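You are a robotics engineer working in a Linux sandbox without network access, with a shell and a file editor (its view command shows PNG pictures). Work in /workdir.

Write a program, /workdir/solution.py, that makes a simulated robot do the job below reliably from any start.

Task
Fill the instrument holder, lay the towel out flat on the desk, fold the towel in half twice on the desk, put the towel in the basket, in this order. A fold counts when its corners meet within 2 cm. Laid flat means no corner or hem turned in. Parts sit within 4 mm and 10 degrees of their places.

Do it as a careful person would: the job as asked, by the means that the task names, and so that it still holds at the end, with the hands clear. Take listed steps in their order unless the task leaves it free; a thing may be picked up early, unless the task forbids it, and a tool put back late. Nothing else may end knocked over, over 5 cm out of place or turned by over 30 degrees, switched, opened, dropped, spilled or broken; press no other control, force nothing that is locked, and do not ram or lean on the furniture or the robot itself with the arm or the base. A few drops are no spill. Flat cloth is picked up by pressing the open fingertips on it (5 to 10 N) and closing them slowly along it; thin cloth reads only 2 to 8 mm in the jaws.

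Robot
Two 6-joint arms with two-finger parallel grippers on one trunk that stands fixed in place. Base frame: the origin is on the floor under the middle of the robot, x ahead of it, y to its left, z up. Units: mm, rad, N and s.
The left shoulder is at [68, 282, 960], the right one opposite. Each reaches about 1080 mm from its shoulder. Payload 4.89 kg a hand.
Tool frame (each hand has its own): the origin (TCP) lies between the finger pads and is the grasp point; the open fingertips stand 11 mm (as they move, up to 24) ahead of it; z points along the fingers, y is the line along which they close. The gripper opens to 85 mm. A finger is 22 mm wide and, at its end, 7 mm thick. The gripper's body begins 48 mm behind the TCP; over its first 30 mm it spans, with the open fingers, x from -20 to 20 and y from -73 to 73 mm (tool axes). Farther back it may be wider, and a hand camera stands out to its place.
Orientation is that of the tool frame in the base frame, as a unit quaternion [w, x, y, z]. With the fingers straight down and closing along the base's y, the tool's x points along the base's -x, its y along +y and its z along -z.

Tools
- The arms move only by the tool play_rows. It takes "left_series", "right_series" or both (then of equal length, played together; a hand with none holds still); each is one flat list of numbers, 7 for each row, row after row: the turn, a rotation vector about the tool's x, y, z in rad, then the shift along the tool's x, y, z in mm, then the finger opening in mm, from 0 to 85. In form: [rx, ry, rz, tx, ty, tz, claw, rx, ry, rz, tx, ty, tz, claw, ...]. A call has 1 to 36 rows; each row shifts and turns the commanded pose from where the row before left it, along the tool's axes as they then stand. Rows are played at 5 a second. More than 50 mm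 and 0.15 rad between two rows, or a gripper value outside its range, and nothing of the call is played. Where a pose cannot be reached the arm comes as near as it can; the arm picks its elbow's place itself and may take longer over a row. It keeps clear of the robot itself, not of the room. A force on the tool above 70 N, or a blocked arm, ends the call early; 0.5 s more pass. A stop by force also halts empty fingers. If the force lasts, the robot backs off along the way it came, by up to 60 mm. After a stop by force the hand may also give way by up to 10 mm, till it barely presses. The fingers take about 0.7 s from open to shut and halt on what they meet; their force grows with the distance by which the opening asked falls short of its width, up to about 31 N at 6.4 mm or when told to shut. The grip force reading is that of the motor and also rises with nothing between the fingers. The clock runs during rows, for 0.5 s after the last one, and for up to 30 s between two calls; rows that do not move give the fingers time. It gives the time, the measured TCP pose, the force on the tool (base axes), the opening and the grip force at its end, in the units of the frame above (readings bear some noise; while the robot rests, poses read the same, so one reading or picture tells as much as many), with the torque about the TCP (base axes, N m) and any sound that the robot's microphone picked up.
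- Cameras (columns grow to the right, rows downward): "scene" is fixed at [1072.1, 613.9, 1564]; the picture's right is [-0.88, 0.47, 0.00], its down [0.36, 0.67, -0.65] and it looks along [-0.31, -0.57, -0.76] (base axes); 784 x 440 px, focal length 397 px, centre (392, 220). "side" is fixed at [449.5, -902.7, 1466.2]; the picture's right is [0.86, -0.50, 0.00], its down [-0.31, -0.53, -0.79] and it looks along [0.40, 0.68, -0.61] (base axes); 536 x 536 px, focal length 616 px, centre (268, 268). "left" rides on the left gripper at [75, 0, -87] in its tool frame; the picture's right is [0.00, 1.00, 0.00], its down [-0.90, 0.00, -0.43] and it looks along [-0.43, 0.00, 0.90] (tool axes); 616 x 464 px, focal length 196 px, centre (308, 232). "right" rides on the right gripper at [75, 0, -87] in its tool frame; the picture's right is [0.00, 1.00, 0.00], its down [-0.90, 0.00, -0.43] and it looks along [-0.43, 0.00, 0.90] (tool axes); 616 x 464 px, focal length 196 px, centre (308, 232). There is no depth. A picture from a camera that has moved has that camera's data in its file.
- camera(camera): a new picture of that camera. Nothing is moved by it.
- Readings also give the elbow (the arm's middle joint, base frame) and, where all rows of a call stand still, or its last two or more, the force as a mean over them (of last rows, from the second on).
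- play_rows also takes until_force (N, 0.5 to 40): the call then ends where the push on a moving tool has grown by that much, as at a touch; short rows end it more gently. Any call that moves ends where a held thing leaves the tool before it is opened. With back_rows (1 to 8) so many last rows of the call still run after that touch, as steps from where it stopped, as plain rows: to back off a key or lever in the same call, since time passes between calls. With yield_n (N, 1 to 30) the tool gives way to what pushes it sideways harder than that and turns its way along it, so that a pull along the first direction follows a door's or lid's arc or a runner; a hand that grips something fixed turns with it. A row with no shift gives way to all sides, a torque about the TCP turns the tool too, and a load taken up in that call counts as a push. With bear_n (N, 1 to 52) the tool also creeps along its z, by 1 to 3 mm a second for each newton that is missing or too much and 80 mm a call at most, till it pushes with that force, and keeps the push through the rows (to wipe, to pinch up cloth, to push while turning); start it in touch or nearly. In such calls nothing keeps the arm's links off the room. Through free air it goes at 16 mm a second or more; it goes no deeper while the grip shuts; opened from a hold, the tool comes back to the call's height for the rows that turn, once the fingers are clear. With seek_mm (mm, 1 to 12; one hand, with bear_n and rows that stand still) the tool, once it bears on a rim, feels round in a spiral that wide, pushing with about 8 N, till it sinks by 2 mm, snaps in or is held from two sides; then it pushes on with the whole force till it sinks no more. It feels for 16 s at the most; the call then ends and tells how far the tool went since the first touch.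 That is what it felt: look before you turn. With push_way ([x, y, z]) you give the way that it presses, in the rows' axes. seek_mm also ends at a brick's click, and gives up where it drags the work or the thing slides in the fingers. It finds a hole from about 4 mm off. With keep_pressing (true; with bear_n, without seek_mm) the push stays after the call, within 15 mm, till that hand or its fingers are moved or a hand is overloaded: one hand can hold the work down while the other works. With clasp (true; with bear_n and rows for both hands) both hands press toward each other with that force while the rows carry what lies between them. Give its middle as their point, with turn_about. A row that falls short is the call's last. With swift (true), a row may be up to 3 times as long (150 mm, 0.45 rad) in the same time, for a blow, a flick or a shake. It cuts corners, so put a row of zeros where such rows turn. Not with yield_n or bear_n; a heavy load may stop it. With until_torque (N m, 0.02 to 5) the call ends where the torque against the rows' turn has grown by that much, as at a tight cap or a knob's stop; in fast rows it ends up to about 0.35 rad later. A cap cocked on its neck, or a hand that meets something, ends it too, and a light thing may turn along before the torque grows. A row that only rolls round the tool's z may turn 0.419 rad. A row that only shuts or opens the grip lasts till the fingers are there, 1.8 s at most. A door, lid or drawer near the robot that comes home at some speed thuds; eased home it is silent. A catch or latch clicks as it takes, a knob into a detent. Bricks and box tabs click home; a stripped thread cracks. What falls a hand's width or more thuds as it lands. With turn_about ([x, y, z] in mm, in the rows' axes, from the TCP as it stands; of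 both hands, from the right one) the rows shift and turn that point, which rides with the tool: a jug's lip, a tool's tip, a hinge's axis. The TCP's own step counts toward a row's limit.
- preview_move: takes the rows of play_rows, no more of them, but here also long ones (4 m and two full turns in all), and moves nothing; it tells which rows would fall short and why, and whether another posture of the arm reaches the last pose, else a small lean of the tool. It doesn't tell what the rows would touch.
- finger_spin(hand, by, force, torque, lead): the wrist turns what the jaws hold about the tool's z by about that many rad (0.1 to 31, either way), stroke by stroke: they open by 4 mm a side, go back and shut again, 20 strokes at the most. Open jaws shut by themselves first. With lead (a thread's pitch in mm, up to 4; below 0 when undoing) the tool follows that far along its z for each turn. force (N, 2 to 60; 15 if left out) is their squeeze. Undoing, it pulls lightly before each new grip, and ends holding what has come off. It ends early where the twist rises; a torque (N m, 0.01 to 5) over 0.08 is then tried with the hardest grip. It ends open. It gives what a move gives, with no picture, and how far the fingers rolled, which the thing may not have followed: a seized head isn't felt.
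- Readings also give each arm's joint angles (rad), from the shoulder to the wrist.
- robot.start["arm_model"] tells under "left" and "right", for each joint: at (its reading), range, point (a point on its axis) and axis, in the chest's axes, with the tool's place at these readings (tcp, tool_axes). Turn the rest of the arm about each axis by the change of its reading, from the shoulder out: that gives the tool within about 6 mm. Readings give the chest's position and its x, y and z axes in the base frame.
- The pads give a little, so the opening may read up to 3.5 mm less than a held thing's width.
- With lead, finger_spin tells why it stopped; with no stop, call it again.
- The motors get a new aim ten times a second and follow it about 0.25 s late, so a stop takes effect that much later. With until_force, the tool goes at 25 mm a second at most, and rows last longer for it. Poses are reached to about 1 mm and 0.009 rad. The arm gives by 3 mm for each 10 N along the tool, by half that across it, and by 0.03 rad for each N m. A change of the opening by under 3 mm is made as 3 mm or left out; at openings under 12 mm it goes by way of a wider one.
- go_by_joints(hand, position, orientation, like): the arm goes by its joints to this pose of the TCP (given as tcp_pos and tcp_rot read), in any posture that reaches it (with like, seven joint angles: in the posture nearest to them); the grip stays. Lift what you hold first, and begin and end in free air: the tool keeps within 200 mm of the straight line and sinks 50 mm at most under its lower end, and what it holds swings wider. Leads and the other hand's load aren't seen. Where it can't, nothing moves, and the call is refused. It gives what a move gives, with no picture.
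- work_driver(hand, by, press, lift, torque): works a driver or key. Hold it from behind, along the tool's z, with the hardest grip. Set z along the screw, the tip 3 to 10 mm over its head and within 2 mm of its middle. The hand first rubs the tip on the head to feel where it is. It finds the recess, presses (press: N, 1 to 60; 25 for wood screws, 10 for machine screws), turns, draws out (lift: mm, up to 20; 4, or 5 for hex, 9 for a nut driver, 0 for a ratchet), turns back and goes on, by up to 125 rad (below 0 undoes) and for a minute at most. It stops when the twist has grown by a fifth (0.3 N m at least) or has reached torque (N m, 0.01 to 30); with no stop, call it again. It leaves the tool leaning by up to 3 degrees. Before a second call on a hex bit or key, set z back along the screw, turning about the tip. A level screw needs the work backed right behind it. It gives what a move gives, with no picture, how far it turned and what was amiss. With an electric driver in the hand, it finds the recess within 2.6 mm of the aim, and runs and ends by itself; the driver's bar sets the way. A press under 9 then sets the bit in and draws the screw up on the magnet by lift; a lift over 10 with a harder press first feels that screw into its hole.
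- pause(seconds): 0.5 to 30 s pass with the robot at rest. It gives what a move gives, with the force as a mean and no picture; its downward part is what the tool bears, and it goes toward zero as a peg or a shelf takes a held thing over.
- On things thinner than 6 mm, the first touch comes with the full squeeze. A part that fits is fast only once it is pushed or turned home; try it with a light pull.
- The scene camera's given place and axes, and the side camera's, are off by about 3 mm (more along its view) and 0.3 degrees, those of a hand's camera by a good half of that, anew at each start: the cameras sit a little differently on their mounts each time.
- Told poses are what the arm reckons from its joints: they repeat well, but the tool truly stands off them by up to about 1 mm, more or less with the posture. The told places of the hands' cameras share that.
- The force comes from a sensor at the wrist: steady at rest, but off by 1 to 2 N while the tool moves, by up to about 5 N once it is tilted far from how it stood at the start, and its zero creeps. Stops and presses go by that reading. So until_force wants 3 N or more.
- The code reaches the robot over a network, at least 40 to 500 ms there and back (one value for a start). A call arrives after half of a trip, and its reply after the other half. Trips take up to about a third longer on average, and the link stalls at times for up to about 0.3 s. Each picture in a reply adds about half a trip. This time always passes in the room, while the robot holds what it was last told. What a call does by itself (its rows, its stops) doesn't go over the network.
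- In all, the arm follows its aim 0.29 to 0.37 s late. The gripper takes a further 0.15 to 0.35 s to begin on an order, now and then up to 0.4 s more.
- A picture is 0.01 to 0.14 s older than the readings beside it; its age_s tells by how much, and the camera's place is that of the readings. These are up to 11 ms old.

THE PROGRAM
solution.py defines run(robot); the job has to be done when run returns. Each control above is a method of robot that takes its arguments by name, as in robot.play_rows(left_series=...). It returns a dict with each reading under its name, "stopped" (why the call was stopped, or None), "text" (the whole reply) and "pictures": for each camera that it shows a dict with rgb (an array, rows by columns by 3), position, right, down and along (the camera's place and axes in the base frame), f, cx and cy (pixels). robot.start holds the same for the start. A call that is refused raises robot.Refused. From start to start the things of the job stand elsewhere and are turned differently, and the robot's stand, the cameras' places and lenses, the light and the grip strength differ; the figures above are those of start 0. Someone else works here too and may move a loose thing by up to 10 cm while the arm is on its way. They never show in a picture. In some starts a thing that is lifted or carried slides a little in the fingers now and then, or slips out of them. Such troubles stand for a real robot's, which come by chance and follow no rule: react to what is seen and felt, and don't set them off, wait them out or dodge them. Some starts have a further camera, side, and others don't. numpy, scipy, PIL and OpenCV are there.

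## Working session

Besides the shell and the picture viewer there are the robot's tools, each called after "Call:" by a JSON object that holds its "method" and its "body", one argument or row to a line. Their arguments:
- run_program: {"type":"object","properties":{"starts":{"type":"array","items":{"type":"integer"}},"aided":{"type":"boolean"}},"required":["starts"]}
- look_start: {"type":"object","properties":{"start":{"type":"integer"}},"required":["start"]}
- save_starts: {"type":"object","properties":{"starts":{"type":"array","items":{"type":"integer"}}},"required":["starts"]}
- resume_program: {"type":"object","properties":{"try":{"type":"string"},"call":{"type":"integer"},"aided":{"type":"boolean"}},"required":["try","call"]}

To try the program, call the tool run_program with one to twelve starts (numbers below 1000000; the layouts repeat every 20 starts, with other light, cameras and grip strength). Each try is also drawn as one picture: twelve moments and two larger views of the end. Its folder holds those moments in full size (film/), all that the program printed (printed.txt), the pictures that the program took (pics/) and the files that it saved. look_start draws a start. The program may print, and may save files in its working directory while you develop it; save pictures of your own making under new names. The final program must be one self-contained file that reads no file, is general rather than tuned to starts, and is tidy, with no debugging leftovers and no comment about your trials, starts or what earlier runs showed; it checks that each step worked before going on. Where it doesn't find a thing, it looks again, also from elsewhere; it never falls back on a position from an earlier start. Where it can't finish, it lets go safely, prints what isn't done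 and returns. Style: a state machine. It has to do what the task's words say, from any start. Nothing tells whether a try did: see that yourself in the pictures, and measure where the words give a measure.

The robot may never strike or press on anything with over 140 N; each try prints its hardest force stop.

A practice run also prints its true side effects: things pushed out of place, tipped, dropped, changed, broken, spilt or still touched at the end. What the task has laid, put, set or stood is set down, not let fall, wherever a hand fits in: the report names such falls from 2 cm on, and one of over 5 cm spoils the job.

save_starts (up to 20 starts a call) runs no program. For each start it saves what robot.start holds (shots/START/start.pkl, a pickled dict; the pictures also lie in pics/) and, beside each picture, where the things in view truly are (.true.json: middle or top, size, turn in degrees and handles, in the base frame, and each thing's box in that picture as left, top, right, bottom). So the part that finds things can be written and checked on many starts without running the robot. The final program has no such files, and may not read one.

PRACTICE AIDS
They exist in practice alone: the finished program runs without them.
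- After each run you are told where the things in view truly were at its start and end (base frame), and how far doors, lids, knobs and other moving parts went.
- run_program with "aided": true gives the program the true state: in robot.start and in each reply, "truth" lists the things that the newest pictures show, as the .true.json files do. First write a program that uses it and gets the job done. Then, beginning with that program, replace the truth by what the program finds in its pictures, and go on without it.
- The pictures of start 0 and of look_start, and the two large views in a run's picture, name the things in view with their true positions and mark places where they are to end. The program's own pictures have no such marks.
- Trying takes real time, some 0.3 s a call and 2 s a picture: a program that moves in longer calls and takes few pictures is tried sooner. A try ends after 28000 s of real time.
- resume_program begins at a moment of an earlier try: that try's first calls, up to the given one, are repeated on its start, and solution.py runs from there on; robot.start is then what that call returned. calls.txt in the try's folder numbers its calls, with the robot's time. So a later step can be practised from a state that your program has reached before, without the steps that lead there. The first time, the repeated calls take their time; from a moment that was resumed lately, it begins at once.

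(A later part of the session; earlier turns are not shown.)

```bash
cd /workdir; cat src/65_towel_states.py; cat src/90_main.py
```

```text
class TowelWork(TowelHands):
    """The states that spread the towel, fold it and put it in the basket."""

    def __init__(self, rig, desk):
        super().__init__(rig, desk)
        self.holding = "right"  # the hand that keeps its corner while the other takes a new one

    def size(self):
        """Length along x and width along y at which the towel is taken next."""
        return {1: (Cloth.length, Cloth.width), 2: (Cloth.width, Cloth.length / 2),
                4: (Cloth.length / 2, Cloth.width / 2)}[self.layers]

    def find_basket(self, attempt):
        """State: find the basket, and with it the free strip of the desk."""
        rig, desk, views = self.rig, self.desk, []
        for y in (-480, -330):
            rig.travel({"right": pose((830, y, desk.z + 270 + 30 * attempt), pointing(0.3 * attempt))}, 0)
            views.append(rig.look("right"))
        desk.find_basket(views)
        self.bounds = (footprint(desk.basket, box_outline(*Basket.size))[:, 1].max(),
                       footprint(desk.holder, box_outline(*Holder.size))[:, 1].min())
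        self.lane = min(np.mean(self.bounds), -90)
        return "take corner"

    def take_corner(self, attempt):
        """State: the right hand pinches the likeliest corner, or else the middle of the towel."""
        self.layers, self.holding = 1, "right"
        cloth = self.overview()
        corners = sorted(cloth.corners(), key=lambda one: -one.merit - dist(one.place, cloth.middle) / 70)
        self.pinch("right", corners + [Corner(cloth.middle, [towards(2.0), towards(3.0)], 0)])
        return "take tail"

    def take_tail(self, _):
        """State: one hand hangs the towel up and trails it; the other pinches the end, a true corner."""
        holding, free = self.holding, OTHER[self.holding]
        side, x = SIDE[holding], self.desk.edge + 110
        self.hang(holding, -170 * side)
        self.rig.go(holding, self.bearing(holding, (x, 240 * side), 160),
                    self.bearing(holding, (x, 280 * side), 210), step=25)
        corners = self.corners_at(free, (x, -20 * side))
        self.pinch(free, sorted(corners, key=lambda corner: side * corner.place[1])[:2])
        return "lay diagonal"

    def lay_diagonal(self, _):
        """State: drawn onto the desk by a diagonal, the towel shows its other two corners."""
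        rig, edge = self.rig, self.desk.edge
        left = np.array([edge + 165, self.bounds[0] + 480])
        self.hoist((edge - 105, left[1] - 230), 460, 400)
        gap, fuller = self.stretch(538), max(SIDE, key=rig.width)
        if gap < 500 or rig.width(fuller) > 7:  # no clean pair of opposite corners
            self.holding = OTHER[fuller if rig.width(fuller) > 7 else self.holding]
            return "take tail"
        rig.move(self.pair((edge - 105, left[1] - 230), gap, 70), still=3)
        right = left + gap * towards(-1.12)
        rig.move({"left": self.bearing("left", (edge - 20, left[1]), 60),
                  "right": self.bearing("right", (edge - 20, left[1]) + gap * towards(-1.4), 60)},
                 {"left": self.bearing("left", left, 85), "right": self.bearing("right", right, 70)}, step=25)
        rig.go("right", self.bearing("right", right + (-10, 25), 16), step=20)
        self.release(["right"], 40, (0, 0, 70))
        return "take neighbour"

    def take_neighbour(self, _):
        """State: the right hand takes the corner that makes a short side with the left hand's."""
        rig, edge, left = self.rig, self.desk.edge, self.fingers("left")
        for _ in range(2):
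            corners = self.corners_at("right", (edge + 70, left[1] - 260))
            LOG("neighbour", [(c.place.round().tolist(), round(float(c.merit), 2), round(dist(c.place, left))) for c in corners])  #DBG
            corners = [corner for corner in corners if corner.merit > 0.3 and corner.place[0] > edge + 3
                       and 190 < dist(corner.place, left) < 310]
            if corners:
                self.pinch("right", corners)
                return "lay flat"
            rig.go("left", shifted(rig.tool("left"), (15, 0, 45)), step=15, still=1)
        raise Setback("the towel's next corner does not show")

    def lay_flat(self, _, turned=(0.8, -0.8)):
        """State: hang the towel by a short side and draw it over the desk's edge, which combs it out."""
        edge = self.desk.edge
        self.hoist((edge - 105, self.lane), 228, 490, turned)
        turned = SCAN(self, turned)  #DBG
        gap = self.stretch(Cloth.width)
        end = min(self.farthest(self.lane + gap / 2, 0.5), edge + Cloth.length - 22)
        self.rig.move(self.pair((edge - 105, self.lane), gap, 70, turned), still=3)
        way = ((edge, 50), (end - 180, 50), (end - 120, 45), (end - 60, 32), (end, 14))
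        self.rig.move(*(self.pair((x, self.lane), gap, height, turned) for x, height in way), step=25, still=2)
        self.release(SIDE, 28, (18, 0, 50))
        return "check flat"

    def turn_over(self, attempt):
        """State: clamp the near corners, which lie well, and lay the towel out anew from those."""
        corners = self.square_up()
        self.clamp({"left": corners[3, 1] - self.inset, "right": corners[0, 1] + self.inset})
        return self.lay_flat(attempt, turned=(0.0, 0.0))

    def check_flat(self, _):
        """State: slide the towel wholly onto the desk and see that it lies as a full rectangle."""
        edge = self.desk.edge
        for _ in range(5):
            cloth = self.overview()
            corners, missing, stray = cloth.quad()
            short = 2 * self.size() - dist(corners, np.roll(corners, -1, 0))
            LOG("flat?", corners.round().tolist(), short, missing, stray, cloth.area / Cloth.length / Cloth.width)  #DBG
            if corners[:, 0].min() > edge - 4 and abs(short).max() < 16 and max(*missing, stray) < 13:
                return "fold"
            if short[3] > 70 or cloth.area < 0.6 * Cloth.length * Cloth.width:
                break
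            if corners[:, 0].min() > edge + 1 or short[[0, 2]].max() < 16 and corners[:, 0].min() > edge - 4:
                if abs(short[3]) < 30 and missing[[0, 3]].max() < 14:
                    return "turn over"
                break
            far, along = corners[1:3].mean(0), unit(corners[1:3].sum(0) - corners[[0, 3]].sum(0))
            shift = np.clip(edge + Cloth.length + 8 - far[0], 10, 70)
            middle = far - along * max(far[0] + shift - self.farthest(self.lane + 115, 0.5), 40)
            self.slide([middle + 115 * side * across(along) for side in (1, -1)],
                       np.array([shift, self.lane - middle[1]]), -heading(along))
        raise Setback("the towel does not lie flat")

    def square_up(self):
        """Turn and slide the towel until its near hem overhangs the edge evenly; returns its corners."""
        edge, length = self.desk.edge, 0
        for attempt in range(7):
            corners = self.overview().quad()[0]
            middle, sides = corners.mean(0), np.roll(corners, -1, 0) - corners
            LOG("square", corners.round().tolist(), GAPS())  #DBG
            along = max(sides[0] - sides[2], sides[1] - sides[3], key=np.linalg.norm) / 2
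            angle, length = (0.6 - heading(along)) % np.pi - 0.6, length or np.linalg.norm(along)
            if abs(angle) > 0.5:
                shift = self.turning_place(dist(corners, middle).max()) - middle
            else:
                hanging = max(length - 8 - np.linalg.norm(along), 0)  # out of sight, down the desk's edge
                hem = corners[[3, 0]] - hanging * unit(along)
                if abs(hem[:, 0] - edge + self.overhang).max() < 4 + attempt and abs(middle[1] - self.lane) < 30:
                    return corners
                angle = wrap(np.pi / 2 - heading(hem[0] - hem[1]))
                middle = hem.mean(0) + (90 + hanging) * unit(along)
                shift = (edge - self.overhang, self.lane) - middle - turn(UP * angle)[:2, :2] @ (hem.mean(0) - middle)
            way = towards(np.pi / 2 - angle / 2) if abs(angle) > 0.5 else across(unit(along))
            radius = max([r for r in range(60, 130, 5) if outside(middle + r * way, corners) < -22], default=60)
            self.slide([middle + radius * way, middle - radius * way], shift, angle)
        raise Setback("the towel does not slide into place")

    def turning_place(self, radius):
        """The spot nearest the lane's near end where a towel of this radius can turn freely."""
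        grid = Grid.around((self.desk.edge + radius - 15, self.lane), 60, 5)
        room = np.min([outside(grid.xy, hull_of(thing)) for thing in self.desk.things()]
                      + [grid.xy[..., 0] - self.desk.edge + 25], 0)
        score = np.minimum(room, radius + 10) - 0.1 * dist(grid.xy, grid.xy.mean((0, 1)))
        return grid.xy.reshape(-1, 2)[score.argmax()]

    def fold(self, _):
        """State: clamp the near corners and lay them on the far ones."""
        rig, edge, (length, width) = self.rig, self.desk.edge, self.size()
        corners = self.square_up()
        near = {"left": corners[3], "right": corners[0]}
        self.clamp({hand: near[hand][1] - self.inset * side for hand, side in SIDE.items()})
        bite = {hand: edge - near[hand][0] for hand in SIDE}  # how far each corner lands beyond the fingers
        gap, y = self.gap(), corners[[0, 3], 1].mean()

        def stance(xy, height, lean=0.0, skew=0.0):
            return self.pair(xy, gap, height, lean=lean, skew=skew)

        def landing():
            """The middle between the fingertips, and their skew, that bring the corners together."""
            far = {hand: self.outline(hand).tip((1, side)) for hand, side in SIDE.items()}
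            LOG("far", far)  #DBG
            if abs(dist(far["left"], far["right"]) - width) > 35:
                raise Setback("the far corners are not in view")
            left, right = (far[hand] - (bite[hand], 0) for hand in SIDE)
            return (left + right) / 2, heading(left - right) - np.pi / 2

        # Drawing back first brings the far hem within the reach of upright fingers.
        far_x = min(self.farthest(y + gap / 2, 0.03) + 10, edge + length - 30)
        back, radius = 1.2 * (edge + length - self.overhang - far_x), length / 2 - self.overhang
        rig.move(stance((edge - 10, y), 25, 0.7), stance((edge - 0.55 * back, y), max(0.83 * back, 30), 0.5),
                 stance((far_x - length / 2 - 0.3 * radius, y), 0.88 * radius, 0.2),
                 stance((far_x - length / 2 + 0.1 * radius, y), 0.93 * radius), step=25, still=2)
        goal, skew = landing()
        rig.move(*(stance(goal - short * radius * towards(skew), 6 * self.layers + high * radius, 0, skew)
                   for short, high in ((0.62, 0.75), (0.38, 0.52), (0.2, 0.28))), step=20, still=2)
        goal, skew = landing()
        rig.move(stance(goal, 8 + 6 * self.layers, 0, skew), step=12, still=2)
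        LOG("release at", goal, skew, bite, rig.where("left"), rig.where("right"))  #DBG
        self.release(SIDE, 10 + 6 * self.layers, (10, 0, 70))
        self.layers *= 2
        return "check fold"

    def check_fold(self, _):
        """State: corners that miss each other make the folded towel larger than half."""
        corners, missing, stray = self.overview().quad()
        sides = dist(corners, np.roll(corners, -1, 0))
        LOG("folded?", self.layers, corners.round().tolist(), sides, missing, stray, "GAP", GAPS())  #DBG
        return "fold" if self.layers == 2 else "put in basket"

    def put_in_basket(self, _):
        """State: clamp all four hems and lay the towel into the basket, its far end first."""
        rig, desk, (length, _) = self.rig, self.desk, self.size()
        corners = self.square_up()
        y = corners[[0, 3], 1].mean()
        LOG("before basket GAP", GAPS())  #DBG
        self.clamp({"right": y})
        free = length - self.overhang

        def over(x, height, lean=0.0):
            yaw = heading(desk.basket[:, 0])
            return self.tip("right", apply(desk.basket, (x, 0, 0)), Basket.floor + height, yaw + np.pi / 2, lean, yaw)

        rig.go("right", *(self.tip("right", (desk.edge + x, y), height, lean=lean)
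                          for x, height, lean in ((5, 35, 0.7), (70, 130, 0.4), (150, free + 70, 0))), step=25)
        rig.go("right", over(0, free + 70), step=25, still=3)
        desk.find_basket([rig.look("right")])
        end = 15 - length / 2 + self.overhang
        rig.go("right", over(end + free - 25, free + 70), step=25, still=3)
        rig.go("right", over(end + free - 25, free + 10), over(end + 0.45 * free, 0.65 * free, 0.2),
               over(end + 0.15 * free, 0.3 * free, 0.4), over(end, 16, 0.45), step=15, still=2)
        rig.look("right"); LOG("held GAP", GAPS())  #DBG
        self.release(["right"], 34, (-22, 0, 70))
        return "check basket"

    def check_basket(self, _):
        """State: see that the towel lies inside the basket, still folded."""
        rig, desk = self.rig, self.desk
        rig.claw["right"] = OPEN
        rig.travel({"right": self.tip("right", desk.basket[:2, 3] + (0, 60), 220)}, 0)
        view = rig.look("right")
        desk.find_basket([view])
        corners, missing, stray = Cloth(view, desk.z + 17).quad()
        LOG("basket?", corners.round().tolist(), dist(corners, np.roll(corners, -1, 0)), missing, stray, "GAP", GAPS())  #DBG
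        return "done"

    def recover(self, _):
        """State: lift the empty hands clear, and start afresh from any hold that is left."""
        rig, self.layers = self.rig, 1
        for hand in SIDE:
            if rig.holds(hand):
                self.holding = hand
            else:
                self.release([hand], max(rig.width(hand), 30), (0, 0, 60))
        return "take tail" if rig.holds(self.holding) else "find basket"

    def let_go(self, attempt):
        """Set the towel down on the desk if a hand holds it."""
        if self.recover(attempt) == "take tail":
            self.hang(self.holding, self.lane)
            self.rig.go(self.holding, self.bearing(self.holding, (self.desk.edge + 220, self.lane), 30), step=25)
            self.release([self.holding], 40, (0, 0, 120))
# -------------------------------------------------------------------- the state machine

class Job:
    """Runs the states in turn; a setback leads to a state that frees the hands and looks again."""

    def __init__(self, robot):
        rig = Rig(robot)
        robot.rig = self.rig = rig  #DBG
        self.troubles = (Setback, robot.Refused)
        self.desk = desk = Desk(rig)
        self.holder = holder = HolderWork(rig, desk)
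        self.towel = towel = TowelWork(rig, desk)
        # name: (action, state after a setback, visits allowed)
        self.states = {
            "survey": (desk.survey, "survey", 4),
            "pick part": (holder.pick, "set part down", 24),
            "place part": (holder.place, "set part down", 16),
            "set part down": (holder.let_go, "set part down", 16),
            "check holder": (holder.check, "check holder", 12),
            "find basket": (towel.find_basket, "find basket", 12),
            "take corner": (towel.take_corner, "recover towel", 10),
            "take tail": (towel.take_tail, "recover towel", 20),
            "lay diagonal": (towel.lay_diagonal, "recover towel", 20),
            "take neighbour": (towel.take_neighbour, "recover towel", 16),
            "lay flat": (towel.lay_flat, "recover towel", 10),
            "turn over": (towel.turn_over, "recover towel", 10),
            "check flat": (towel.check_flat, "recover towel", 20),
            "fold": (towel.fold, "recover towel", 12),
            "check fold": (towel.check_fold, "recover towel", 12),
            "put in basket": (towel.put_in_basket, "recover towel", 4),
            "check basket": (towel.check_basket, "recover towel", 4),
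            "recover towel": (towel.recover, "recover towel", 24),
        }

    def run(self, state="survey"):
        visits = dict.fromkeys(self.states, 0)
        while state != "done":
            action, retreat, allowed = self.states[state]
            if self.rig.reading['clock'] > LIMIT: return  #DBG
            if visits[state] == allowed:
                return self.give_up(state)
            LOG("STATE", state, visits[state], self.rig.reading["clock"])  #DBG
            visits[state] += 1
            try:
                state = action(visits[state] - 1)
            except self.troubles as trouble:
                print("%s: %s" % (state, trouble))
                state = retreat
        print("Done: the holder is filled and the folded towel lies in the basket.")

    def give_up(self, state):
        steps = ["fill the holder", "lay the towel flat and fold it twice", "put the towel in the basket"]
        done = 0 if len(self.desk.filled) < len(Holder.kinds) else 1 + (self.towel.layers == 4)
        try:
            (self.holder if self.towel.lane is None else self.towel).let_go(0)
        except self.troubles as trouble:
            print("letting go: %s" % trouble)
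        print("Gave up at '%s'. Not done: %s." % (state, "; ".join(steps[done:])))


def run(robot):
    Job(robot).run()
```

```bash
cd /workdir; cat src/50_holder.py; cat src/45_desk.py; cat src/40_robot.py
```

```text
# ------------------------------------------------------------------- filling the holder

class Grasp:
    """The hand's pose in the part's frame, and the part's turns at which it is taken and set down."""

    def __init__(self, hold, width, opening, taken, seated):
        self.hold, self.width, self.opening, self.taken, self.seated = hold, width, opening, taken, seated


class HolderWork:
    """The states in which the left hand sets the instruments into the holder."""
    # Offsets along the tool's x and y at which a pocket is tried, from the middle outwards.
    search = [(0, 0), (0, 0), (1.8, 0), (-1.8, 0), (0, 1.6), (0, -1.6), (3.4, 0), (-3.4, 0), (0, 0)]
    depth = Holder.foam - Holder.floor

    def __init__(self, rig, desk):
        self.rig, self.desk, self.arm = rig, desk, rig.arms["left"]
        self.number = self.kind = self.grasp = None
        self.held = None  # the part's pose in the tool frame

    def within_reach(self, place, hold):
        """The hand's pose for a part at this place; at the limit of reach the part tilts a little."""
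        return self.arm.leaned(place @ hold, 5, pivot=place[:3, 3] + 8 * UP, most=0.2)

    def ease(self, place, hold, hand, space):
        """A score for holding a part so: it wants reach and room, and little turn of the wrist."""
        goal = place @ hold
        spare, roll, lowest = self.arm.posture(goal)
        if spare < -40 or goal[2, 2] > -0.45 or not self.arm.reaches(self.within_reach(place, hold), 4):
            return -1e3
        points = apply(goal, hand)
        return (space.room(points, 12) - 0.5 * abs(roll) - 10 * abs(goal[2, 1]) + 0.3 * min(spare - 12, 0)
                + min(points[:, 2].min() - self.desk.z, 0) + 0.1 * min(lowest - self.desk.z - 170, 0))

    def plan(self, part):
        """The grasp with the most room both at the part and at its pocket."""
        desk, kind = self.desk, part.kind
        ends = ((part.place, Space(desk.things(but=[part.place]))),
                (Holder.seat(desk.holder, self.number), Space(desk.things(but=[part.place, desk.holder]))))
        best = (-100, None)
        for lean in sorted(np.arange(-0.9, 0.91, 0.15), key=abs):
            if best[0] > 11 - 8 * abs(lean):
                break
            for (yaw, along, width), gap in itertools.product(kind.grips, (24, 12)):
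                level = kind.tip_level + 6 * np.cos(lean) + 11 * abs(np.sin(lean))
                hold = pose((along, 0, level), pointing(yaw, lean)) @ pose((0, 0, 6 - fingertip(width)))
                scores = np.array([[self.ease(place @ spin, hold, hand, space) for spin in kind.turns]
                                   for (place, space), more in zip(ends, (gap, 10))
                                   for hand in [hand_points(min(OPEN, width + more))]])
                score = scores.max(1).min() - 8 * abs(lean) + 0.25 * (gap - 24) - 0.3 * along
                if score > best[0]:
                    best = score, Grasp(hold, width, min(OPEN, width + gap),
                                        *(kind.turns[index] for index in scores.argmax(1)))
        if best[1] is None:
            raise Setback("the %s is out of reach" % kind.name)
        LOG("plan", kind.name, best[0], "lean", np.degrees(np.arccos(-0.999999 * best[1].hold[2, 2])), best[1].width, best[1].opening)  #DBG
        return best[1]

    def refit(self, part):
        """Update the part's pose from a new picture; returns the hand's pose for taking it."""
        place, agreement = fit_pose([self.rig.look("left")], part.kind.shape, part.place,
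                                    np.multiply(part.freedom, (1, 1, 0.2, 0.1, 0.1, 0.6)))
        LOG("refit", part.kind.name, (place - part.place)[:2, 3], agreement, "err", ERR(part.kind, place))  #DBG
        if agreement < 0.5:
            raise Setback("the %s is not where it was" % part.kind.name)
        part.place = place
        goal = place @ self.grasp.taken @ self.grasp.hold
        lowest = apply(goal, hand_points(self.grasp.width))[:, 2].min()
        return shifted(goal, UP * max(self.desk.z + 2 - lowest, 0))

    def pick(self, _):
        """State: take the next part in the order of the card."""
        rig, desk = self.rig, self.desk
        wanted = [(number, part) for number, kind in enumerate(Holder.kinds) if number not in desk.filled
                  for part in desk.loose if part.kind is kind]
        if not wanted:
            return "check holder"
        # A part that lies on the holder goes first, as it may cover a pocket.
        self.number, part = min(wanted, key=lambda pair: (
            not pair[1].freedom[2], pair[0], dist(pair[1].middle, desk.holder[:3, 3])))
        self.kind = part.kind
        self.grasp = grasp = self.plan(part)
        rig.claw["left"] = grasp.opening
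        goal = part.place @ grasp.taken @ grasp.hold
        rig.travel({"left": at_height(goal, desk.z + 145)}, desk.z + 145)
        goal = self.refit(part)
        if rig.go("left", at_height(goal, desk.z + 135), goal, until_force=8, still=1):
            raise Setback("the fingers met something on the way to the %s" % part.kind.name)
        rig.go("left", self.refit(part))
        rig.jaws(["left"], grasp.width - 4, rows=2)
        rig.jaws(["left"], 0.0)
        if not -5 < rig.width("left") - grasp.width < 4:
            raise Setback("the jaws did not close on the %s" % part.kind.name)
        seen = inverse(rig.tool("left")) @ part.place
        self.held = pose(seen[:3, 3] * (1, 0, 1), inverse(grasp.hold))
        desk.loose.remove(part)
        return "place part"

    def over_pocket(self, height):
        """The hand's pose with the held part's foot so high over the floor of its pocket."""
        seat, hold = Holder.seat(self.desk.holder, self.number) @ self.grasp.seated, inverse(self.held)
        return self.within_reach(seat, hold) @ self.held @ pose(height * UP) @ hold

    def carry(self, goal):
        """Take the held part to the goal slowly and low, round the other things where it can."""
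        rig, desk = self.rig, self.desk
        load = np.vstack([hand_points(self.grasp.width), apply(self.held, self.kind.shape.points[::3])])
        space = Space(desk.things() + desk.heap)
        start, middle = rig.route("left", goal, 0)[:2]
        best = (np.inf, None)
        for aside in [(0, 0), *circle(60, 8), *circle(130, 8)]:
            via = shifted(middle, at(aside, 0.0))
            if np.any(aside) and (via[0, 3] < desk.edge + 50 or not self.arm.reaches(via)):
                continue
            way = [blend(a, b, share) for a, b in ((start, via), (via, goal))
                   for share in np.linspace(0, 1, 4 + int(dist(a[:3, 3], b[:3, 3]) / 24))[:-1]] + [goal]
            points = [apply(station, load) for station in way]
            heights = [station[2, 3] + max(space.lift(cloud, 10), desk.z + 25 - cloud[:, 2].min())
                       for station, cloud in zip(way, points)]
            heights = ndimage.maximum_filter1d(heights, 3)
            cost = sum(heights - goal[2, 3] + 30)
            if cost < best[0]:
                best = cost, [at_height(station, z) for station, z in zip(way, heights)]
        rig.go("left", shifted(start, 8 * UP), *best[1], goal, step=26, still=1)

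    def aim(self):
        """Look at the holder and at the held part, which may have slid; tells if the holder has moved."""
        view, before = self.rig.look("left"), self.desk.holder
        pads, down = pose(UP * (fingertip(self.grasp.width) - 8)), -view.tool[2, :3]

        def slid(numbers):
            return pads @ nudge([*(numbers[0] * down + (numbers[1], 0, 0)), 0, numbers[2], 0]) @ inverse(pads)

        numbers, agreement = align(
            [view], self.kind.shape, lambda three, _: inverse(view.camera) @ view.tool @ slid(three) @ self.held,
            (1.5, 0.25, 0.01), reaches=(10, 8, 6, 4, 3, 2, 2))
        LOG("in hand", self.kind.name, numbers * (1, 1, 57.3), agreement, "foot", (slid(numbers) @ self.held - self.held)[:3, 3], "err", ERR(self.kind, view.tool @ self.held), ERR(self.kind, view.tool @ slid(numbers) @ self.held))  #DBG
        if agreement > 0.5:
            self.held = slid(numbers) @ self.held
        view.free *= 1 - view.shadow(apply(view.tool @ self.held, self.kind.shape.corners), grow=3)
        self.desk.find_holder([view])
        return dist(before[:3, 3], self.desk.holder[:3, 3]) > 5

    def place(self, _):
        """State: carry the part over its pocket, lower it by feel and let go once it sits."""
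        rig = self.rig
        for _ in range(3):
            self.carry(self.over_pocket(self.depth + 14))
            if not self.aim():
                break
        rim = self.depth  # a part that has slid down in the fingers meets rim and floor sooner
        for offset in self.search:
            aside = at(self.over_pocket(0)[:2, :2] @ offset, 0.0)
            rig.go("left", shifted(self.over_pocket(self.depth + 4), aside), step=8, until_force=5, still=1)
            rig.go("left", shifted(self.over_pocket(-2), aside), step=2, until_force=4)
            above = rig.where("left")[2] - self.over_pocket(0)[2, 3]
            LOG("insert", self.kind.name, offset, above, rig.force("left"))  #DBG
            if rig.width("left") < self.grasp.width - 7:
                raise Setback("the %s slipped out of the fingers" % self.kind.name)
            if above < max(9.5, rim - 8):
                break
            rim = max(rim, above)
            rig.go("left", self.over_pocket(self.depth + 12), step=8, still=1)
            self.aim()
        else:
            raise Setback("the %s does not go into its pocket" % self.kind.name)
        rig.jaws(["left"], min(OPEN, self.grasp.width + 10), still=2)
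        rig.go("left", shifted(rig.tool("left"), 35 * UP), step=15)
        self.desk.filled.add(self.number)
        return "pick part"

    def let_go(self, _):
        """State: set down what the hand holds, and lift the hand clear."""
        rig = self.rig
        if rig.holds("left"):
            rig.go("left", at_height(rig.tool("left"), self.desk.z + 15), step=5, until_force=5)
        rig.jaws(["left"], min(OPEN, rig.width("left") + 14), still=2)
        rig.go("left", at_height(rig.tool("left"), max(rig.where("left")[2], self.desk.z + 160)))
        return "check holder"

    def check(self, attempt):
        """State: see which pockets hold their part, and where the other parts are."""
        desk = self.desk
        views = desk.sweep(attempt)
        desk.find_holder(views)
        near = desk.circle_holder((1.3, -1.3))
        desk.find_holder(near)
        desk.filled = {number for number in range(len(Holder.kinds))
                       if seated(views[1:2] + near, desk.holder, number)}
        missing = [kind.name for number, kind in enumerate(Holder.kinds) if number not in desk.filled]
        desk.find_parts(views + near, strays=True)
        if missing and not desk.loose:
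            raise Setback("not found: " + ", ".join(missing))
        return "pick part" if missing else "find basket"
# ------------------------------------------------------------ what is known of the desk

class Desk:
    """The desk and the places of the things on it, as last seen."""

    def __init__(self, rig):
        self.rig = rig
        self.z = 740.0  # any desk's usual height, until this one has been felt
        self.edge = self.holder = self.basket = None
        self.loose = []      # the parts outside their pockets
        self.heap = []       # the crumpled towel, as a thing
        self.filled = set()  # numbers of the pockets that hold their part

    def things(self, but=()):
        """Corner points of the convex pieces of all that stands on the desk."""
        placed = [(part.kind.shape, part.place) for part in self.loose]
        placed += [(Holder.kinds[number].shape, Holder.seat(self.holder, number)) for number in self.filled]
        placed += [(Holder.shape, self.holder), (Basket.shape, self.basket)]
        return [apply(place, piece) for shape, place in placed
                if place is not None and all(place is not other for other in but) for piece in shape.pieces]

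    def sweep(self, attempt=0):
        """Pictures from high above the left half of the desk; each attempt sees it from elsewhere."""
        x, z, yaw = ((800, 1000, 0.0), (780, 1060, -0.6), (820, 1030, 0.6))[attempt % 3]
        views = []
        for y in sorted((420, 200, -20), reverse=bool(self.rig.where("left")[1] > 200)):
            self.rig.claw["left"] = OPEN
            self.rig.travel({"left": pose((x, y, z), pointing(yaw))}, self.z + 180)
            views.append(self.rig.look("left"))
        return views

    def circle_holder(self, yaws):
        """Close pictures of the holder from these sides."""
        rig, views = self.rig, []
        rig.claw["left"] = OPEN
        for yaw in yaws:
            above = at(self.holder[:2, 3] + 35 * towards(yaw) - (35, 0), self.z + 160)
            rig.travel({"left": rig.arms["left"].leaned(pose(above, pointing(yaw)))}, self.z + 160)
            views.append(rig.look("left"))
        return views

    def find_holder(self, views, spread=(6, 6, 0, 0, 0, 0.1)):
        """Update the holder's pose; search the whole desk if it is not where it was."""
        model = Holder(self.filled)
        agreement = 0
        if self.holder is not None:
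            place, agreement = fit_pose(views, model, self.holder, spread)
        if agreement < 0.5:
            place, agreement = fit_pose(views, model, spot_holder(views, LEFT_HALF, self.z, self.filled), spread)
        LOG("holder", place[:3, 3], np.degrees(heading(place[:, 0])), agreement)  #DBG
        if agreement < 0.4:
            raise Setback("the holder is not in view")
        self.holder = place

    def find_basket(self, views):
        place, agreement = spot_basket(views, RIGHT_HALF, self.z)
        LOG("basket", place[:3, 3], np.degrees(heading(place[:, 0])), agreement)  #DBG
        if agreement < 0.4:
            raise Setback("the basket is not in view")
        self.basket = place

    def find_parts(self, views, strays=False):
        """Update the loose parts, and the bulk of the towel, which they are to be carried clear of."""
        self.loose = spot_parts(views, LEFT_HALF, self.holder, self.filled, strays)
        red = LEFT_HALF.colour(views, "towel", self.z + 20) > 0.8
        red &= outside(LEFT_HALF.xy, footprint(self.holder, box_outline(*Holder.size))) > 0
        bulk = LEFT_HALF.xy[ndimage.binary_erosion(red, iterations=6)]
        self.heap = [at(bulk, self.z + 55)] if len(bulk) > 100 else []

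    def feel_height(self, views):
        """Touch a bare spot of the desk with the shut fingers."""
        rig = self.rig
        bare = ndimage.binary_closing(LEFT_HALF.colour(views, "desk", self.z) > 0.8, iterations=1)
        for thing in self.things():
            bare &= outside(LEFT_HALF.xy, hull_of(thing)) > 10
        room = np.minimum(ndimage.distance_transform_edt(bare) * LEFT_HALF.step, 70)
        room[dist(LEFT_HALF.xy, rig.arms["left"].base) > 870] = 0
        spot = LEFT_HALF.xy.reshape(-1, 2)[(room - 0.02 * dist(LEFT_HALF.xy, self.holder[:3, 3])).argmax()]
        space, hand = Space(self.things()), hand_points(0)
        goal = max((pose(at(spot, self.z + fingertip(0)), pointing(yaw)) for yaw in (0, 0.8, -0.8, 1.6, -1.6)),
                   key=lambda option: space.room(apply(option, hand)))
        rig.claw["left"] = 0.0
        rig.travel({"left": shifted(goal, 30 * UP)}, self.z + 180)
        if not rig.go("left", shifted(goal, -20 * UP), step=3, until_force=4):
            raise Setback("the desk was not felt")
        rig.rest()
        z = rig.where("left")[2] - fingertip(0)
        LOG("touch", spot, "seen z", self.z, "felt", z, rig.force("left"))  #DBG
        rig.go("left", at_height(goal, self.z + 160))
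        if abs(z - self.z) > 15:
            raise Setback("something other than the desk was felt")
        self.z, self.holder = z, at_height(self.holder, z)

    def survey(self, attempt):
        """State: find the holder and the desk's height, and how the left camera sits on its mount."""
        rig = self.rig
        views = self.sweep(attempt)
        self.find_holder(views, (6, 6, 10, 0, 0, 0.1))
        self.z = self.holder[2, 3]
        self.find_parts(views)
        self.feel_height(views)
        mount, holder, agreement = calibrate(views[1:2] + self.circle_holder((1.5, 0, -1.5, -2.6)), self.holder)
        LOG("calibrated", mount[:3, 3], holder[:3, 3], agreement)  #DBG
        if agreement < 0.7:
            raise Setback("the pictures of the holder do not agree")
        rig.mount["left"], self.holder = mount, holder
        for view in views:
            view.camera = view.told @ mount
        self.edge = spot_edge(views, self.z)
        self.find_parts(views)
        LOG("edge", self.edge)  #DBG
        return "pick part"
# ------------------------------------------------------------------------- the controls

class Rig:
    """The robot's controls, in terms of poses in the base frame."""

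    def __init__(self, robot):
        self.robot, self.reading = robot, robot.start
        self.arms = {hand: Arm(robot.start, hand) for hand in SIDE}
        self.claw = {hand: OPEN for hand in SIDE}        # the opening that the next rows ask for
        self.mount = {hand: np.eye(4) for hand in SIDE}  # how each camera sits off its told pose
        self.eye = {}

    def tool(self, hand):
        w, x, y, z = self.reading[hand + "_tcp_rot"]
        return pose(self.reading[hand + "_tcp_pos"], Rotation.from_quat([x, y, z, w]).as_matrix())

    def where(self, hand):
        return self.tool(hand)[:3, 3]

    def width(self, hand):
        return self.reading[hand + "_grip_width"]

    def holds(self, hand):
        return self.claw[hand] == 0 and self.width(hand) > 1

    def force(self, hand):  #DBG
        return np.array(self.reading.get(hand + "_mean force", self.reading[hand + "_force"]))  #DBG

    def play(self, paths, **options):
        """Play equally long lists of (pose, opening); returns why they stopped early, if they did."""
        for first in range(0, len(next(iter(paths.values()))), 36):
            series = {}
            for hand, path in paths.items():
                last, rows = self.tool(hand), []
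                for goal, opening in path[first:first + 36]:
                    step = inverse(last) @ goal
                    rows += [*rotvec(step), *step[:3, 3], opening]
                    last, self.claw[hand] = goal, opening
                series[hand + "_series"] = [float(value) for value in rows]
            self.reading = self.robot.play_rows(**series, **options)
            if self.reading["stopped"]:
                return self.reading["stopped"]
        return None

    def leg(self, start, goal, step, swing):
        """Poses, row by row, on straight lines; where the reach runs out the fingers swing outward."""
        rows = 1
        for _ in range(8):
            paths = {hand: [self.arms[hand].leaned(blend(start[hand], goal[hand], (row + 1) / rows), 3)
                            for row in range(rows)] for hand in start}
            steps = [inverse(a) @ b for hand, path in paths.items() for a, b in zip([start[hand]] + path, path)]
            size = max(max(np.linalg.norm(one[:3, 3]) / step, np.linalg.norm(rotvec(one)) / swing)
                       for one in steps)
            if size <= 1:
                return paths
            rows = int(rows * size) + 1
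            if rows > 150:
                break
        raise Setback("a place is out of reach")

    def move(self, *stations, step=45.0, swing=0.14, still=0, **options):
        """Go through stations, each of which gives a pose for one or both hands."""
        last = {hand: self.tool(hand) for station in stations for hand in station}
        paths = {hand: [] for hand in last}
        for station in stations:
            for hand, poses in self.leg(last, {**last, **station}, step, swing).items():
                paths[hand] += [(goal, self.claw[hand]) for goal in poses]
                last[hand] = poses[-1]
        stopped = self.play({hand: path + path[-1:] * still for hand, path in paths.items()}, **options)
        if stopped and ("until_force" not in options or "left the tool" in stopped):
            raise Setback("a move ended early: " + stopped)
        return stopped

    def route(self, hand, goal, height):
        """Up, over and down to the goal; the wrist turns the way that stays within its range."""
        a, b = (at_height(end, max(height, end[2, 3])) for end in (self.tool(hand), goal))
        middle = blend(a, b, 0.5)
        rolls = [self.arms[hand].posture(station)[1] for station in (a, middle, b)]
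        if abs(wrap(rolls[1] - (rolls[0] + rolls[2]) / 2)) > np.pi / 2:
            middle = pose(middle[:3, 3], turn(UP * np.pi) @ middle[:3, :3])
        return [a, middle, b, goal]

    def travel(self, goals, height, still=1):
        routes = [self.route(hand, goal, height) for hand, goal in goals.items()]
        self.move(*(dict(zip(goals, poses)) for poses in zip(*routes)), still=still)

    def go(self, hand, *poses, **options):
        return self.move(*({hand: goal} for goal in poses), **options)

    def jaws(self, hands, opening, rows=1, still=0, **options):
        """Work the fingers of these hands, over so many rows, while the arms stand."""
        paths = {}
        for hand in hands:
            openings = np.r_[np.linspace(self.width(hand), opening, rows + 1)[1:], [opening] * still]
            paths[hand] = [(self.tool(hand), value) for value in openings.clip(0, OPEN)]
        return self.play(paths, **options)

    def rest(self, seconds=0.5):
        self.reading = self.robot.pause(seconds=seconds)

    def look(self, hand):
        """A picture from this hand's camera, placed by the tool's told pose."""
        picture, tool = dict(self.robot.camera(camera=hand)["pictures"][hand]), self.tool(hand)
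        eye = self.eye.setdefault(hand, apply(inverse(tool), picture["position"]))
        picture["position"] = apply(tool, eye)
        return View(picture, self.mount[hand], tool, self.width(hand))
```

```bash
cd /workdir; cat dev/hook.py; cat src/35_cloth.py; cat dev/pics.py; ls runs | grep 020
```

```text
# ======================= dev hook (not in the final file)
import os, pickle, builtins, time, traceback
np.set_printoptions(precision=1, suppress=True, linewidth=200)
START = int(os.getcwd().split("start")[-1].split("_")[0].split("/")[0]) if "start" in os.getcwd() else -1
def LOG(*a):
    with open("log.txt", "a") as f: builtins.print(*[round(float(x), 2) if isinstance(x, (float, np.floating)) else x for x in a], file=f)
_print = builtins.print
def print(*a):
    LOG("PRINT", *a)
class Spy:
    def __init__(s, robot):
        s.r, s.Refused, s.n, s.calls, s.truth = robot, robot.Refused, 0, 0, {}
        s.start = dict(robot.start)
        if "arm_model" not in s.start: s.start["arm_model"] = ARM_MODEL
        s.last = s.start; s.note(s.start); s.rig = None; s.t0 = time.time()
    def note(s, r):
        names = {}
        for t in r.get("truth") or []: names.setdefault(t["name"], []).append(t)
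        s.truth.update(names); s.fresh = names
    def __getattr__(s, name):
        def call(**kw):
            r = getattr(s.r, name)(**kw); s.calls += 1
            if "left_tcp_pos" in r: s.last = r
            hands = [h for h in SIDE if h + "_series" in kw] or list(SIDE)
            opts = {k: v for k, v in kw.items() if "series" not in k}
            LOG("  #%d %s t=%.1f rt=%d" % (s.calls, name[:5], r.get("clock", -1), time.time() - s.t0), len(kw.get(hands[0] + "_series", [])) // 7, opts or "",
                *["%s %s F%s w%s" % (h[0].upper(), r[h + "_tcp_pos"], r.get(h + "_mean force", r[h + "_force"]), r[h + "_grip_width"]) for h in hands if h + "_tcp_pos" in r], r["stopped"] or "")
            with open("texts.txt", "a") as f: f.write("#%d %s\n" % (s.calls, r["text"]))
            return r
        return call
    def camera(s, camera):
        r = s.r.camera(camera=camera); s.n += 1; s.calls += 1; s.note(r)
        p = dict(r["pictures"][camera]); p["truth"] = r.get("truth"); p["cam"] = camera
        p["state"] = {k: v for k, v in s.last.items() if k not in ("pictures", "text", "truth", "arm_model")}
        if s.rig and camera in SIDE:
            tool = s.rig.tool(camera)
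            p["position"] = apply(tool, s.rig.eye.setdefault(camera, apply(inverse(tool), p["position"]))); p["mount"] = s.rig.mount[camera]
        pickle.dump(p, open("s%03d_%s.pkl" % (s.n, camera), "wb"))
        LOG("  #%d snap s%03d_%s" % (s.calls, s.n, camera), *[(t["own_corners"], t["lies_open"], t["top_z"]) for t in r.get("truth") or [] if t["name"] == "towel" and SHOW_TOWEL])
        return r
SHOW_TOWEL = True
SPY = []
def ERR(kind, place):
    ts = SPY[0].fresh.get(kind.name) if SPY else None
    if not ts: return None
    c = apply(place, [0, 0, ts[0]["size"][2] / 2]); t = min(ts, key=lambda t: dist(t["centre"], c))
    return np.r_[c - t["centre"], 0 if len(kind.turns) > 2 else (np.degrees(heading(place[:, 0])) - t["yaw"] + 90) % 180 - 90, t["tilt"]]
def GAPS():
    t = SPY[0].fresh.get("towel")
    if not t: return None
    C = np.array(t[0]["own_corners"]); d = sorted((round(float(np.linalg.norm(a - b))), round(float(dist(a, b)))) for a, b in itertools.combinations(C, 2))
    return [x for x in d if x[0] < 100], C.astype(int).tolist()
LIMIT, TOWEL_ONLY = 1e9, ()
def run(robot):
    SPY.append(Spy(robot)); job = Job(SPY[0]); state = "survey"
    try:
        if START % 20 in TOWEL_ONLY:
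            t = SPY[0].truth["instrument holder"][0]; d = job.desk
            d.edge, d.holder, state = 593.0, upright(t["centre"], 740, np.radians(t["yaw"])), "find basket"
            find = job.towel.find_basket
            def f(n):
                s = find(n); job.towel.lane = -135; return s
            job.states[state] = (f,) + job.states[state][1:]
        job.run(state)
    except Exception: print(traceback.format_exc()[-700:])
def SCAN(w, turned):
    if not any(turned): return turned
    xy = (w.desk.edge - 105, w.lane); res = {}
    def test(t):
        w.rig.move(w.pair(xy, 225, 490, t), still=5); gap = w.stretch(300); w.rig.rest(1.0)
        for h in SIDE: w.rig.look(h); LOG("hung")
        C = np.array(SPY[0].truth["towel"][0]["own_corners"]); tips = C[np.argsort(C[:, 2])[:2]]; tips = tips[np.argsort(-tips[:, 1])] - (*xy, 0)
        LOG("scan", t, round(gap), tips.astype(int).tolist()); res[t] = tips[0, 1] - tips[1, 1] + gap
        w.rig.move(w.pair(xy, 225, 490, t))
    for t in ((0.8, -0.8), (-0.8, -0.8), (-1.5, -1.5), (1.5, -1.5)): test(t)
    best = max(res, key=res.get); test(best)
    return best
# ------------------------------------------------------------------ the towel in pictures

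class Corner:
    """A tip of the towel's outline.  'merit' is high for a clean, square corner of one layer."""

    def __init__(self, place, edges, merit):
        self.place, self.edges, self.merit = place, edges, merit
        self.inward = unit(edges[0] + edges[1])


def fit_line(points):
    """A point of the best line through the points, and its direction from first to last."""
    middle = points.mean(0)
    way = np.linalg.svd(points - middle, full_matrices=False)[2][0]
    return middle, way if way @ (points[-1] - points[0]) > 0 else -way


def crossing(first, second):
    (a, u), (b, v) = first, second
    return a + u * ((b - a) @ across(v)) / (u @ across(v) or 1e-6)


class Cloth:
    """The towel's outline in one picture, laid on the level z."""
    length, width = 450.0, 298.0
    spacing = 2.0

    def __init__(self, view, z, hidden=()):
        """hidden: corner points of things that may hide the towel, or be taken for it."""
        self.view, self.z = view, z
        self.free = view.free.copy()
        for thing in hidden:
            self.free *= 1 - view.shadow(thing, grow=2)
        red = view.colour("towel") * self.free
        _, labels, stats, _ = cv2.connectedComponentsWithStats(
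            cv2.morphologyEx(np.uint8(red > 0.5), cv2.MORPH_OPEN, np.ones((3, 3))))
        if len(stats) < 2 or stats[1:, 4].max() < 500:
            raise Setback("the towel is not in view")
        near = ndimage.binary_dilation(labels == 1 + stats[1:, 4].argmax(), iterations=3)
        fine = cv2.resize(red * near, None, fx=3, fy=3, interpolation=cv2.INTER_LINEAR)
        contours = cv2.findContours(np.uint8(fine > 0.5), cv2.RETR_EXTERNAL, cv2.CHAIN_APPROX_NONE)[0]
        points = view.on_plane((max(contours, key=len)[:, 0] - 1) / 3, z)[:, :2].clip(-2500, 2500)
        points = ndimage.gaussian_filter1d(points, 1.5, axis=0, mode="wrap")
        self.area = (across(points) * np.roll(points, -1, 0)).sum() / 2
        if self.area < 0:
            self.area, points = -self.area, points[::-1]
        run = np.r_[0, np.cumsum(dist(points[1:], points[:-1]))]
        marks = np.arange(0, run[-1], self.spacing)
        self.outline = np.stack([np.interp(marks, run, values) for values in points.T], 1)
        self.sure = sample(cv2.erode(self.free, np.ones((7, 7)), borderValue=0),
                           view.project(at(self.outline, z))) > 0.5
        moments = cv2.moments(np.float32(self.outline))
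        self.middle = np.array([moments["m10"], moments["m01"]]) / moments["m00"]

    def stretch(self, index, first, last):
        """Indices of the outline from 'first' to 'last' mm after the given point."""
        return (index + np.linspace(first, last, 1 + int(abs(last - first) / self.spacing))
                / self.spacing).round().astype(int) % len(self.outline)

    def roughness(self, place, edges):
        """How much the shading varies just inside a corner: folds and other layers show."""
        steps = np.arange(7.0, 44.0, 3.0)
        inside = [place + a * edges[0] + b * edges[1] for a in steps for b in steps if a + b < 54]
        return np.std(sample(self.view.light, self.view.project(at(inside, self.z))))

    def corners(self):
        """The tips of the outline, the most corner-like first."""
        shift = int(22 / self.spacing)
        before, after = (unit(np.roll(self.outline, way * shift, 0) - self.outline) for way in (1, -1))
        angle = np.arctan2((across(after) * before).sum(1), (after * before).sum(1)) % (2 * np.pi)
        sharpest = ndimage.minimum_filter1d(angle, 2 * shift + 1, mode="wrap")
        found = []
        for index in np.flatnonzero((angle == sharpest) & (angle < 2.45)):
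            if not self.sure[self.stretch(index, -20, 20)].all():
                continue
            lines = [fit_line(self.outline[self.stretch(index, 6 * way, 30 * way)]) for way in (-1, 1)]
            place, edges = crossing(*lines), [way for _, way in lines]
            blunt = dist(self.outline, place).min()
            straight = []
            for way, (point, edge) in zip((-1, 1), lines):
                off = abs((self.outline[self.stretch(index, 0, 120 * way)] - point) @ across(edge))
                run = np.arange(len(off)) * self.spacing
                straight.append(run[(run > 8) & (off > 2.5 + 0.12 * run)].min(initial=120))
            merit = (ramp(abs(np.arccos(edges[0] @ edges[1]) - 1.53), 0.85, 0.15)
                     * ramp(blunt, 14, 4) * ramp(min(straight), 0, 60)
                     * (0.3 + 0.7 * ramp(self.roughness(place, edges), 0.22, 0.05)))
            found.append(Corner(place if blunt < 5 else self.outline[index], edges, merit))
        return sorted(found, key=lambda corner: -corner.merit)

    def tip(self, outward):
        """The corner that lies farthest this way; blur rounds it off a little in the picture."""
        return self.outline[(self.outline @ outward - 1e4 * ~self.sure).argmax()] + 1.5 * unit(outward)

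    def quad(self):
        """Four corners, anticlockwise from the near right one, and how far the outline strays.

        Returns the corners, how much of each is missing, and the largest bulge or dent of a side.
        """
        box = hull_of(cv2.boxPoints(cv2.minAreaRect(np.float32(self.outline))).astype(float))
        outward = unit(unit(box - np.roll(box, 1, 0)) + unit(box - np.roll(box, -1, 0)))
        outward = np.roll(outward, -outward.sum(1).argmin(), 0)
        corners = np.array([
            crossing(*(fit_line(self.outline[self.stretch(index, 16 * way, 90 * way)]) for way in (-1, 1)))
            for index in (self.outline @ outward.T).argmax(0)])
        missing = np.array([dist(self.outline, corner).min() for corner in corners])
        return corners, missing, abs(outside(self.outline, corners)).max()
"""pics.py 'regex of log line following the snap' cols scale mode dirs..."""
exec(open('/workdir/dev/lib.py').read())
import re
pat,cols,step,mode=sys.argv[1],int(sys.argv[2]),float(sys.argv[3]),sys.argv[4]; ims=[];lab=[]
for d in sys.argv[5:]:
    last=None
    for l in open(d+'/log.txt'):
        m=re.search(r'snap (\S+)',l)
        if m: last=m.group(1)
        elif last and re.search(pat,l):
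            v=V(f'{d}/{last}.pkl'); C=np.array(tr(v,'towel')[0]['own_corners']) if tr(v,'towel') else np.zeros((0,3))
            if mode=='raw': im=cv2.resize(v.bgr,None,fx=1/step,fy=1/step,interpolation=cv2.INTER_AREA); px=v.project(C)/step
            else:
                b=[float(x) for x in mode.split(',')]; g=Grid(b[:2],b[2:],step); im=np.ascontiguousarray(sample(v.bgr,v.project(at(g.xy,745)))[::-1,::-1])
                px=np.array(im.shape[1::-1])-1-g.cells(v.on_plane(v.project(C),745))
            im=np.uint8(255*(im/255)**0.75)
            for i,p in enumerate(px): cv2.circle(im,tuple(int(x) for x in p),2,(255,255,0),-1); cv2.putText(im,str(i),(int(p[0])+3,int(p[1])-3),0,0.4,(255,255,0),1)
            ims.append(im); lab.append(d.split('start')[-1]+' '+last[:4]); last=None
mont(ims,cols,'/workdir/v/a.png',lab)
020_start23
020_start28
020_start35
020_start36
020_start37
020_start39
020_start40
020_start41
020_start42
020_start44
020_start45
020_start47
```

```bash
cd /workdir/runs; for s in 35 47; do echo "== $s"; grep -E "STATE|PRINT" 020_start$s/log.txt | tail -45 | cut -c1-130; done
```

```text
== 35
STATE survey 0 0.0
STATE pick part 0 36.4
STATE place part 0 55.9
STATE pick part 1 68.4
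STATE place part 1 83.8
STATE pick part 2 95.5
STATE place part 2 108.1
STATE pick part 3 119.3
STATE place part 3 129.0
STATE pick part 4 140.9
PRINT pick part: the tube shaker is not where it was
STATE set part down 0 143.7
STATE check holder 0 146.4
STATE pick part 5 162.6
STATE place part 4 179.5
STATE pick part 6 190.8
STATE place part 5 202.7
STATE pick part 7 215.2
STATE check holder 1 215.2
PRINT check holder: the holder is not in view
STATE check holder 2 223.7
PRINT check holder: the holder is not in view
STATE check holder 3 233.9
PRINT check holder: not found: tone block
STATE check holder 4 252.4
PRINT check holder: not found: tone block
STATE check holder 5 272.5
PRINT check holder: the holder is not in view
STATE check holder 6 284.0
PRINT check holder: not found: tone block
STATE check holder 7 302.7
PRINT check holder: not found: tone block
STATE check holder 8 323.4
PRINT check holder: the holder is not in view
STATE check holder 9 334.6
PRINT check holder: not found: tone block
STATE check holder 10 353.3
PRINT check holder: not found: tone block
STATE check holder 11 374.2
PRINT check holder: the holder is not in view
PRINT Gave up at 'check holder'. Not done: fill the holder; lay the towel flat and fold it twice; put the towel in the basket.
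== 47
STATE place part 6 246.5
STATE pick part 7 259.8
STATE check holder 1 259.8
STATE pick part 8 277.6
STATE place part 7 293.4
STATE pick part 9 304.6
STATE check holder 2 304.6
STATE pick part 10 320.9
STATE place part 8 337.8
STATE pick part 11 349.6
STATE check holder 3 349.6
STATE pick part 12 366.2
STATE place part 9 383.2
STATE pick part 13 394.7
STATE check holder 4 394.7
STATE pick part 14 412.1
STATE place part 10 426.6
STATE pick part 15 438.3
STATE check holder 5 438.3
STATE pick part 16 454.5
STATE place part 11 468.5
STATE pick part 17 502.5
STATE check holder 6 502.5
STATE pick part 18 519.1
STATE place part 12 535.6
STATE pick part 19 558.3
PRINT pick part: the fingers met something on the way to the hand bell
STATE set part down 1 570.5
STATE check holder 7 573.4
STATE pick part 20 593.5
PRINT pick part: the fingers met something on the way to the hand bell
STATE set part down 2 608.9
STATE check holder 8 611.5
STATE pick part 21 628.8
PRINT pick part: the hand bell is not where it was
STATE set part down 3 641.9
STATE check holder 9 644.5
STATE pick part 22 662.9
PRINT pick part: the hand bell is not where it was
STATE set part down 4 675.4
STATE check holder 10 678.0
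STATE pick part 23 698.1
PRINT pick part: the fingers met something on the way to the hand bell
STATE set part down 5 714.9
STATE check holder 11 717.6
```

```bash
cd /workdir/runs; for s in 40 41; do echo "== $s"; grep -n -E "cowbell" 020_start$s/log.txt | cut -c1-200; done
```

```text
== 40
11:option cowbell 0.91 [706.4 305.  753.8] [-0.6 -3.  -0.2  0.1  0. ]
15:option cowbell 0.5 [1082.9   97.4  753.8] [ 375.9 -210.6   -0.2   -3.2    0. ]
35:option cowbell 0.92 [708.4 307.7 754.1] [ 1.4 -0.3  0.1  0.4  0. ]
38:option cowbell 0.5 [1083.2   98.7  754.1] [ 376.2 -209.3    0.1   -3.     0. ]
62:plan cowbell 7.94 lean 8.59 42 66
65:refit cowbell [-0.2  0.5] 0.87 err [ 1.1  0.2  0.1 -2.2  0. ]
68:refit cowbell [-0.5 -0.3] 0.95 err [ 0.7 -0.1  0.1 -1.   0. ]
93:seated cowbell colour 0.3 agree 0.55 raised 4.24 true [254.4 -43.1   6.1 -80.1   0. ]
102:option cowbell 0.77 [735.5 318.  754.1] [-0.5  0.   0.1 -0.4  0. ]
103:option cowbell 0.53 [1084.    98.4  754.1] [ 348.  -219.6    0.1    9.2    0. ]
105:plan cowbell 8.07 lean 8.59 42 66
108:refit cowbell [0.8 0.1] 0.88 err [ 0.3  0.2  0.1 -1.4  0. ]
111:refit cowbell [-0.7 -0.6] 0.94 err [-0.4 -0.5  0.1 -0.3  0. ]
135:seated cowbell colour 0.3 agree 0.49 raised 1.83 true [118.3  -3.9  -8.9  -7.5  15. ]
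144:option cowbell 0.78 [867.9 268.  769.3] [ 0.1 -0.   0.3  0.  15. ]
146:option cowbell 0.56 [872.3 267.  771.5] [ 4.4 -1.   2.5 -2.1 15. ]
147:option cowbell 0.49 [1093.1   96.9  754.1] [ 225.1 -171.1  -14.9   79.8   15. ]
150:plan cowbell 8.28 lean 8.59 42 66
153:refit cowbell [0.4 0.2] 0.85 err [ 0.6  0.1  0.3 -0.3 15. ]
156:refit cowbell [ 0.2 -1.2] 0.89 err [ 0.8 -1.1  0.  -1.1 15. ]
163:in hand cowbell [ 0.8 -0.   0.6] 0.9 foot [ 0.4 -0.   0.9] err [ 1.3 -0.6  0.3 -0.5  1. ] [ 1.2 -0.6 -0.6 -0.5  1. ]
167:insert cowbell (0, 0) 5.03 [-0.5  0.   2.3]
202:seated cowbell colour 1.0 agree 0.64 raised 4.59 true [ 0.3 -0.9 -6.9 -0.5 12. ]
310:seated cowbell colour 1.0 agree 0.74 raised 6.21 true [ 0.4 -1.  -6.9 -0.5 12. ]
== 41
12:option cowbell 0.89 [741.6 400.4 748.9] [ 1.6  0.4 -5.1 -0.5  0. ]
16:option cowbell 0.58 [1103.8  214.2  748.9] [ 363.8 -185.8   -5.1  -89.8    0. ]
35:option cowbell 0.89 [740.1 400.  753.6] [ 0.1 -0.  -0.4 -0.4  0. ]
39:option cowbell 0.58 [1102.2  214.4  753.6] [ 362.2 -185.6   -0.4  -89.7    0. ]
64:plan cowbell 9.17 lean 0.08 42 66
67:refit cowbell [-0.1  0.6] 1.0 err [-0.   0.6 -0.4 -0.6  0. ]
70:refit cowbell [-0.3  0. ] 0.92 err [-0.3  0.6 -0.4 -0.3  0. ]
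77:in hand cowbell [-0.1 -0.  -0.2] 0.27 foot [-0.1  0.  -0. ] err [ 0.7 -4.2  0.5 -0.1  2. ] [ 0.7 -4.3  0.6 -0.1  2. ]
81:insert cowbell (0, 0) 14.67 [ 0.4  0.1 -1.3]
84:in hand cowbell [-0.5 -0.   0.1] 0.35 foot [-0.  -0.  -0.5] err [ 0.5 -4.   0.7  0.1  3. ] [ 0.5 -4.1  1.2  0.1  3. ]
88:insert cowbell (0, 0) 12.07 [ 0.3 -0.3 -1.7]
91:in hand cowbell [-1.8 -0.1  0.1] 0.31 foot [-0.   0.  -1.8] err [ 0.  -4.1  0.4  0.1  5. ] [ 0.  -4.2  2.2  0.1  5. ]
95:insert cowbell (1.8, 0) 11.77 [ 0.   0.  -1.4]
98:in hand cowbell [-1.2 -0.1  0.1] 0.23 foot [-0.  -0.  -1.2] err [ 0.8 -5.3  0.2 -0.2  9. ] [ 0.8 -5.3  1.4 -0.2  9. ]
102:insert cowbell (-1.8, 0) 8.17 [ 0.2 -0.1 -1.7]
204:seated cowbell colour 1.0 agree 0.69 raised 4.12 true [ 1.2 -0.3 -7.4 -0.3 11. ]
```

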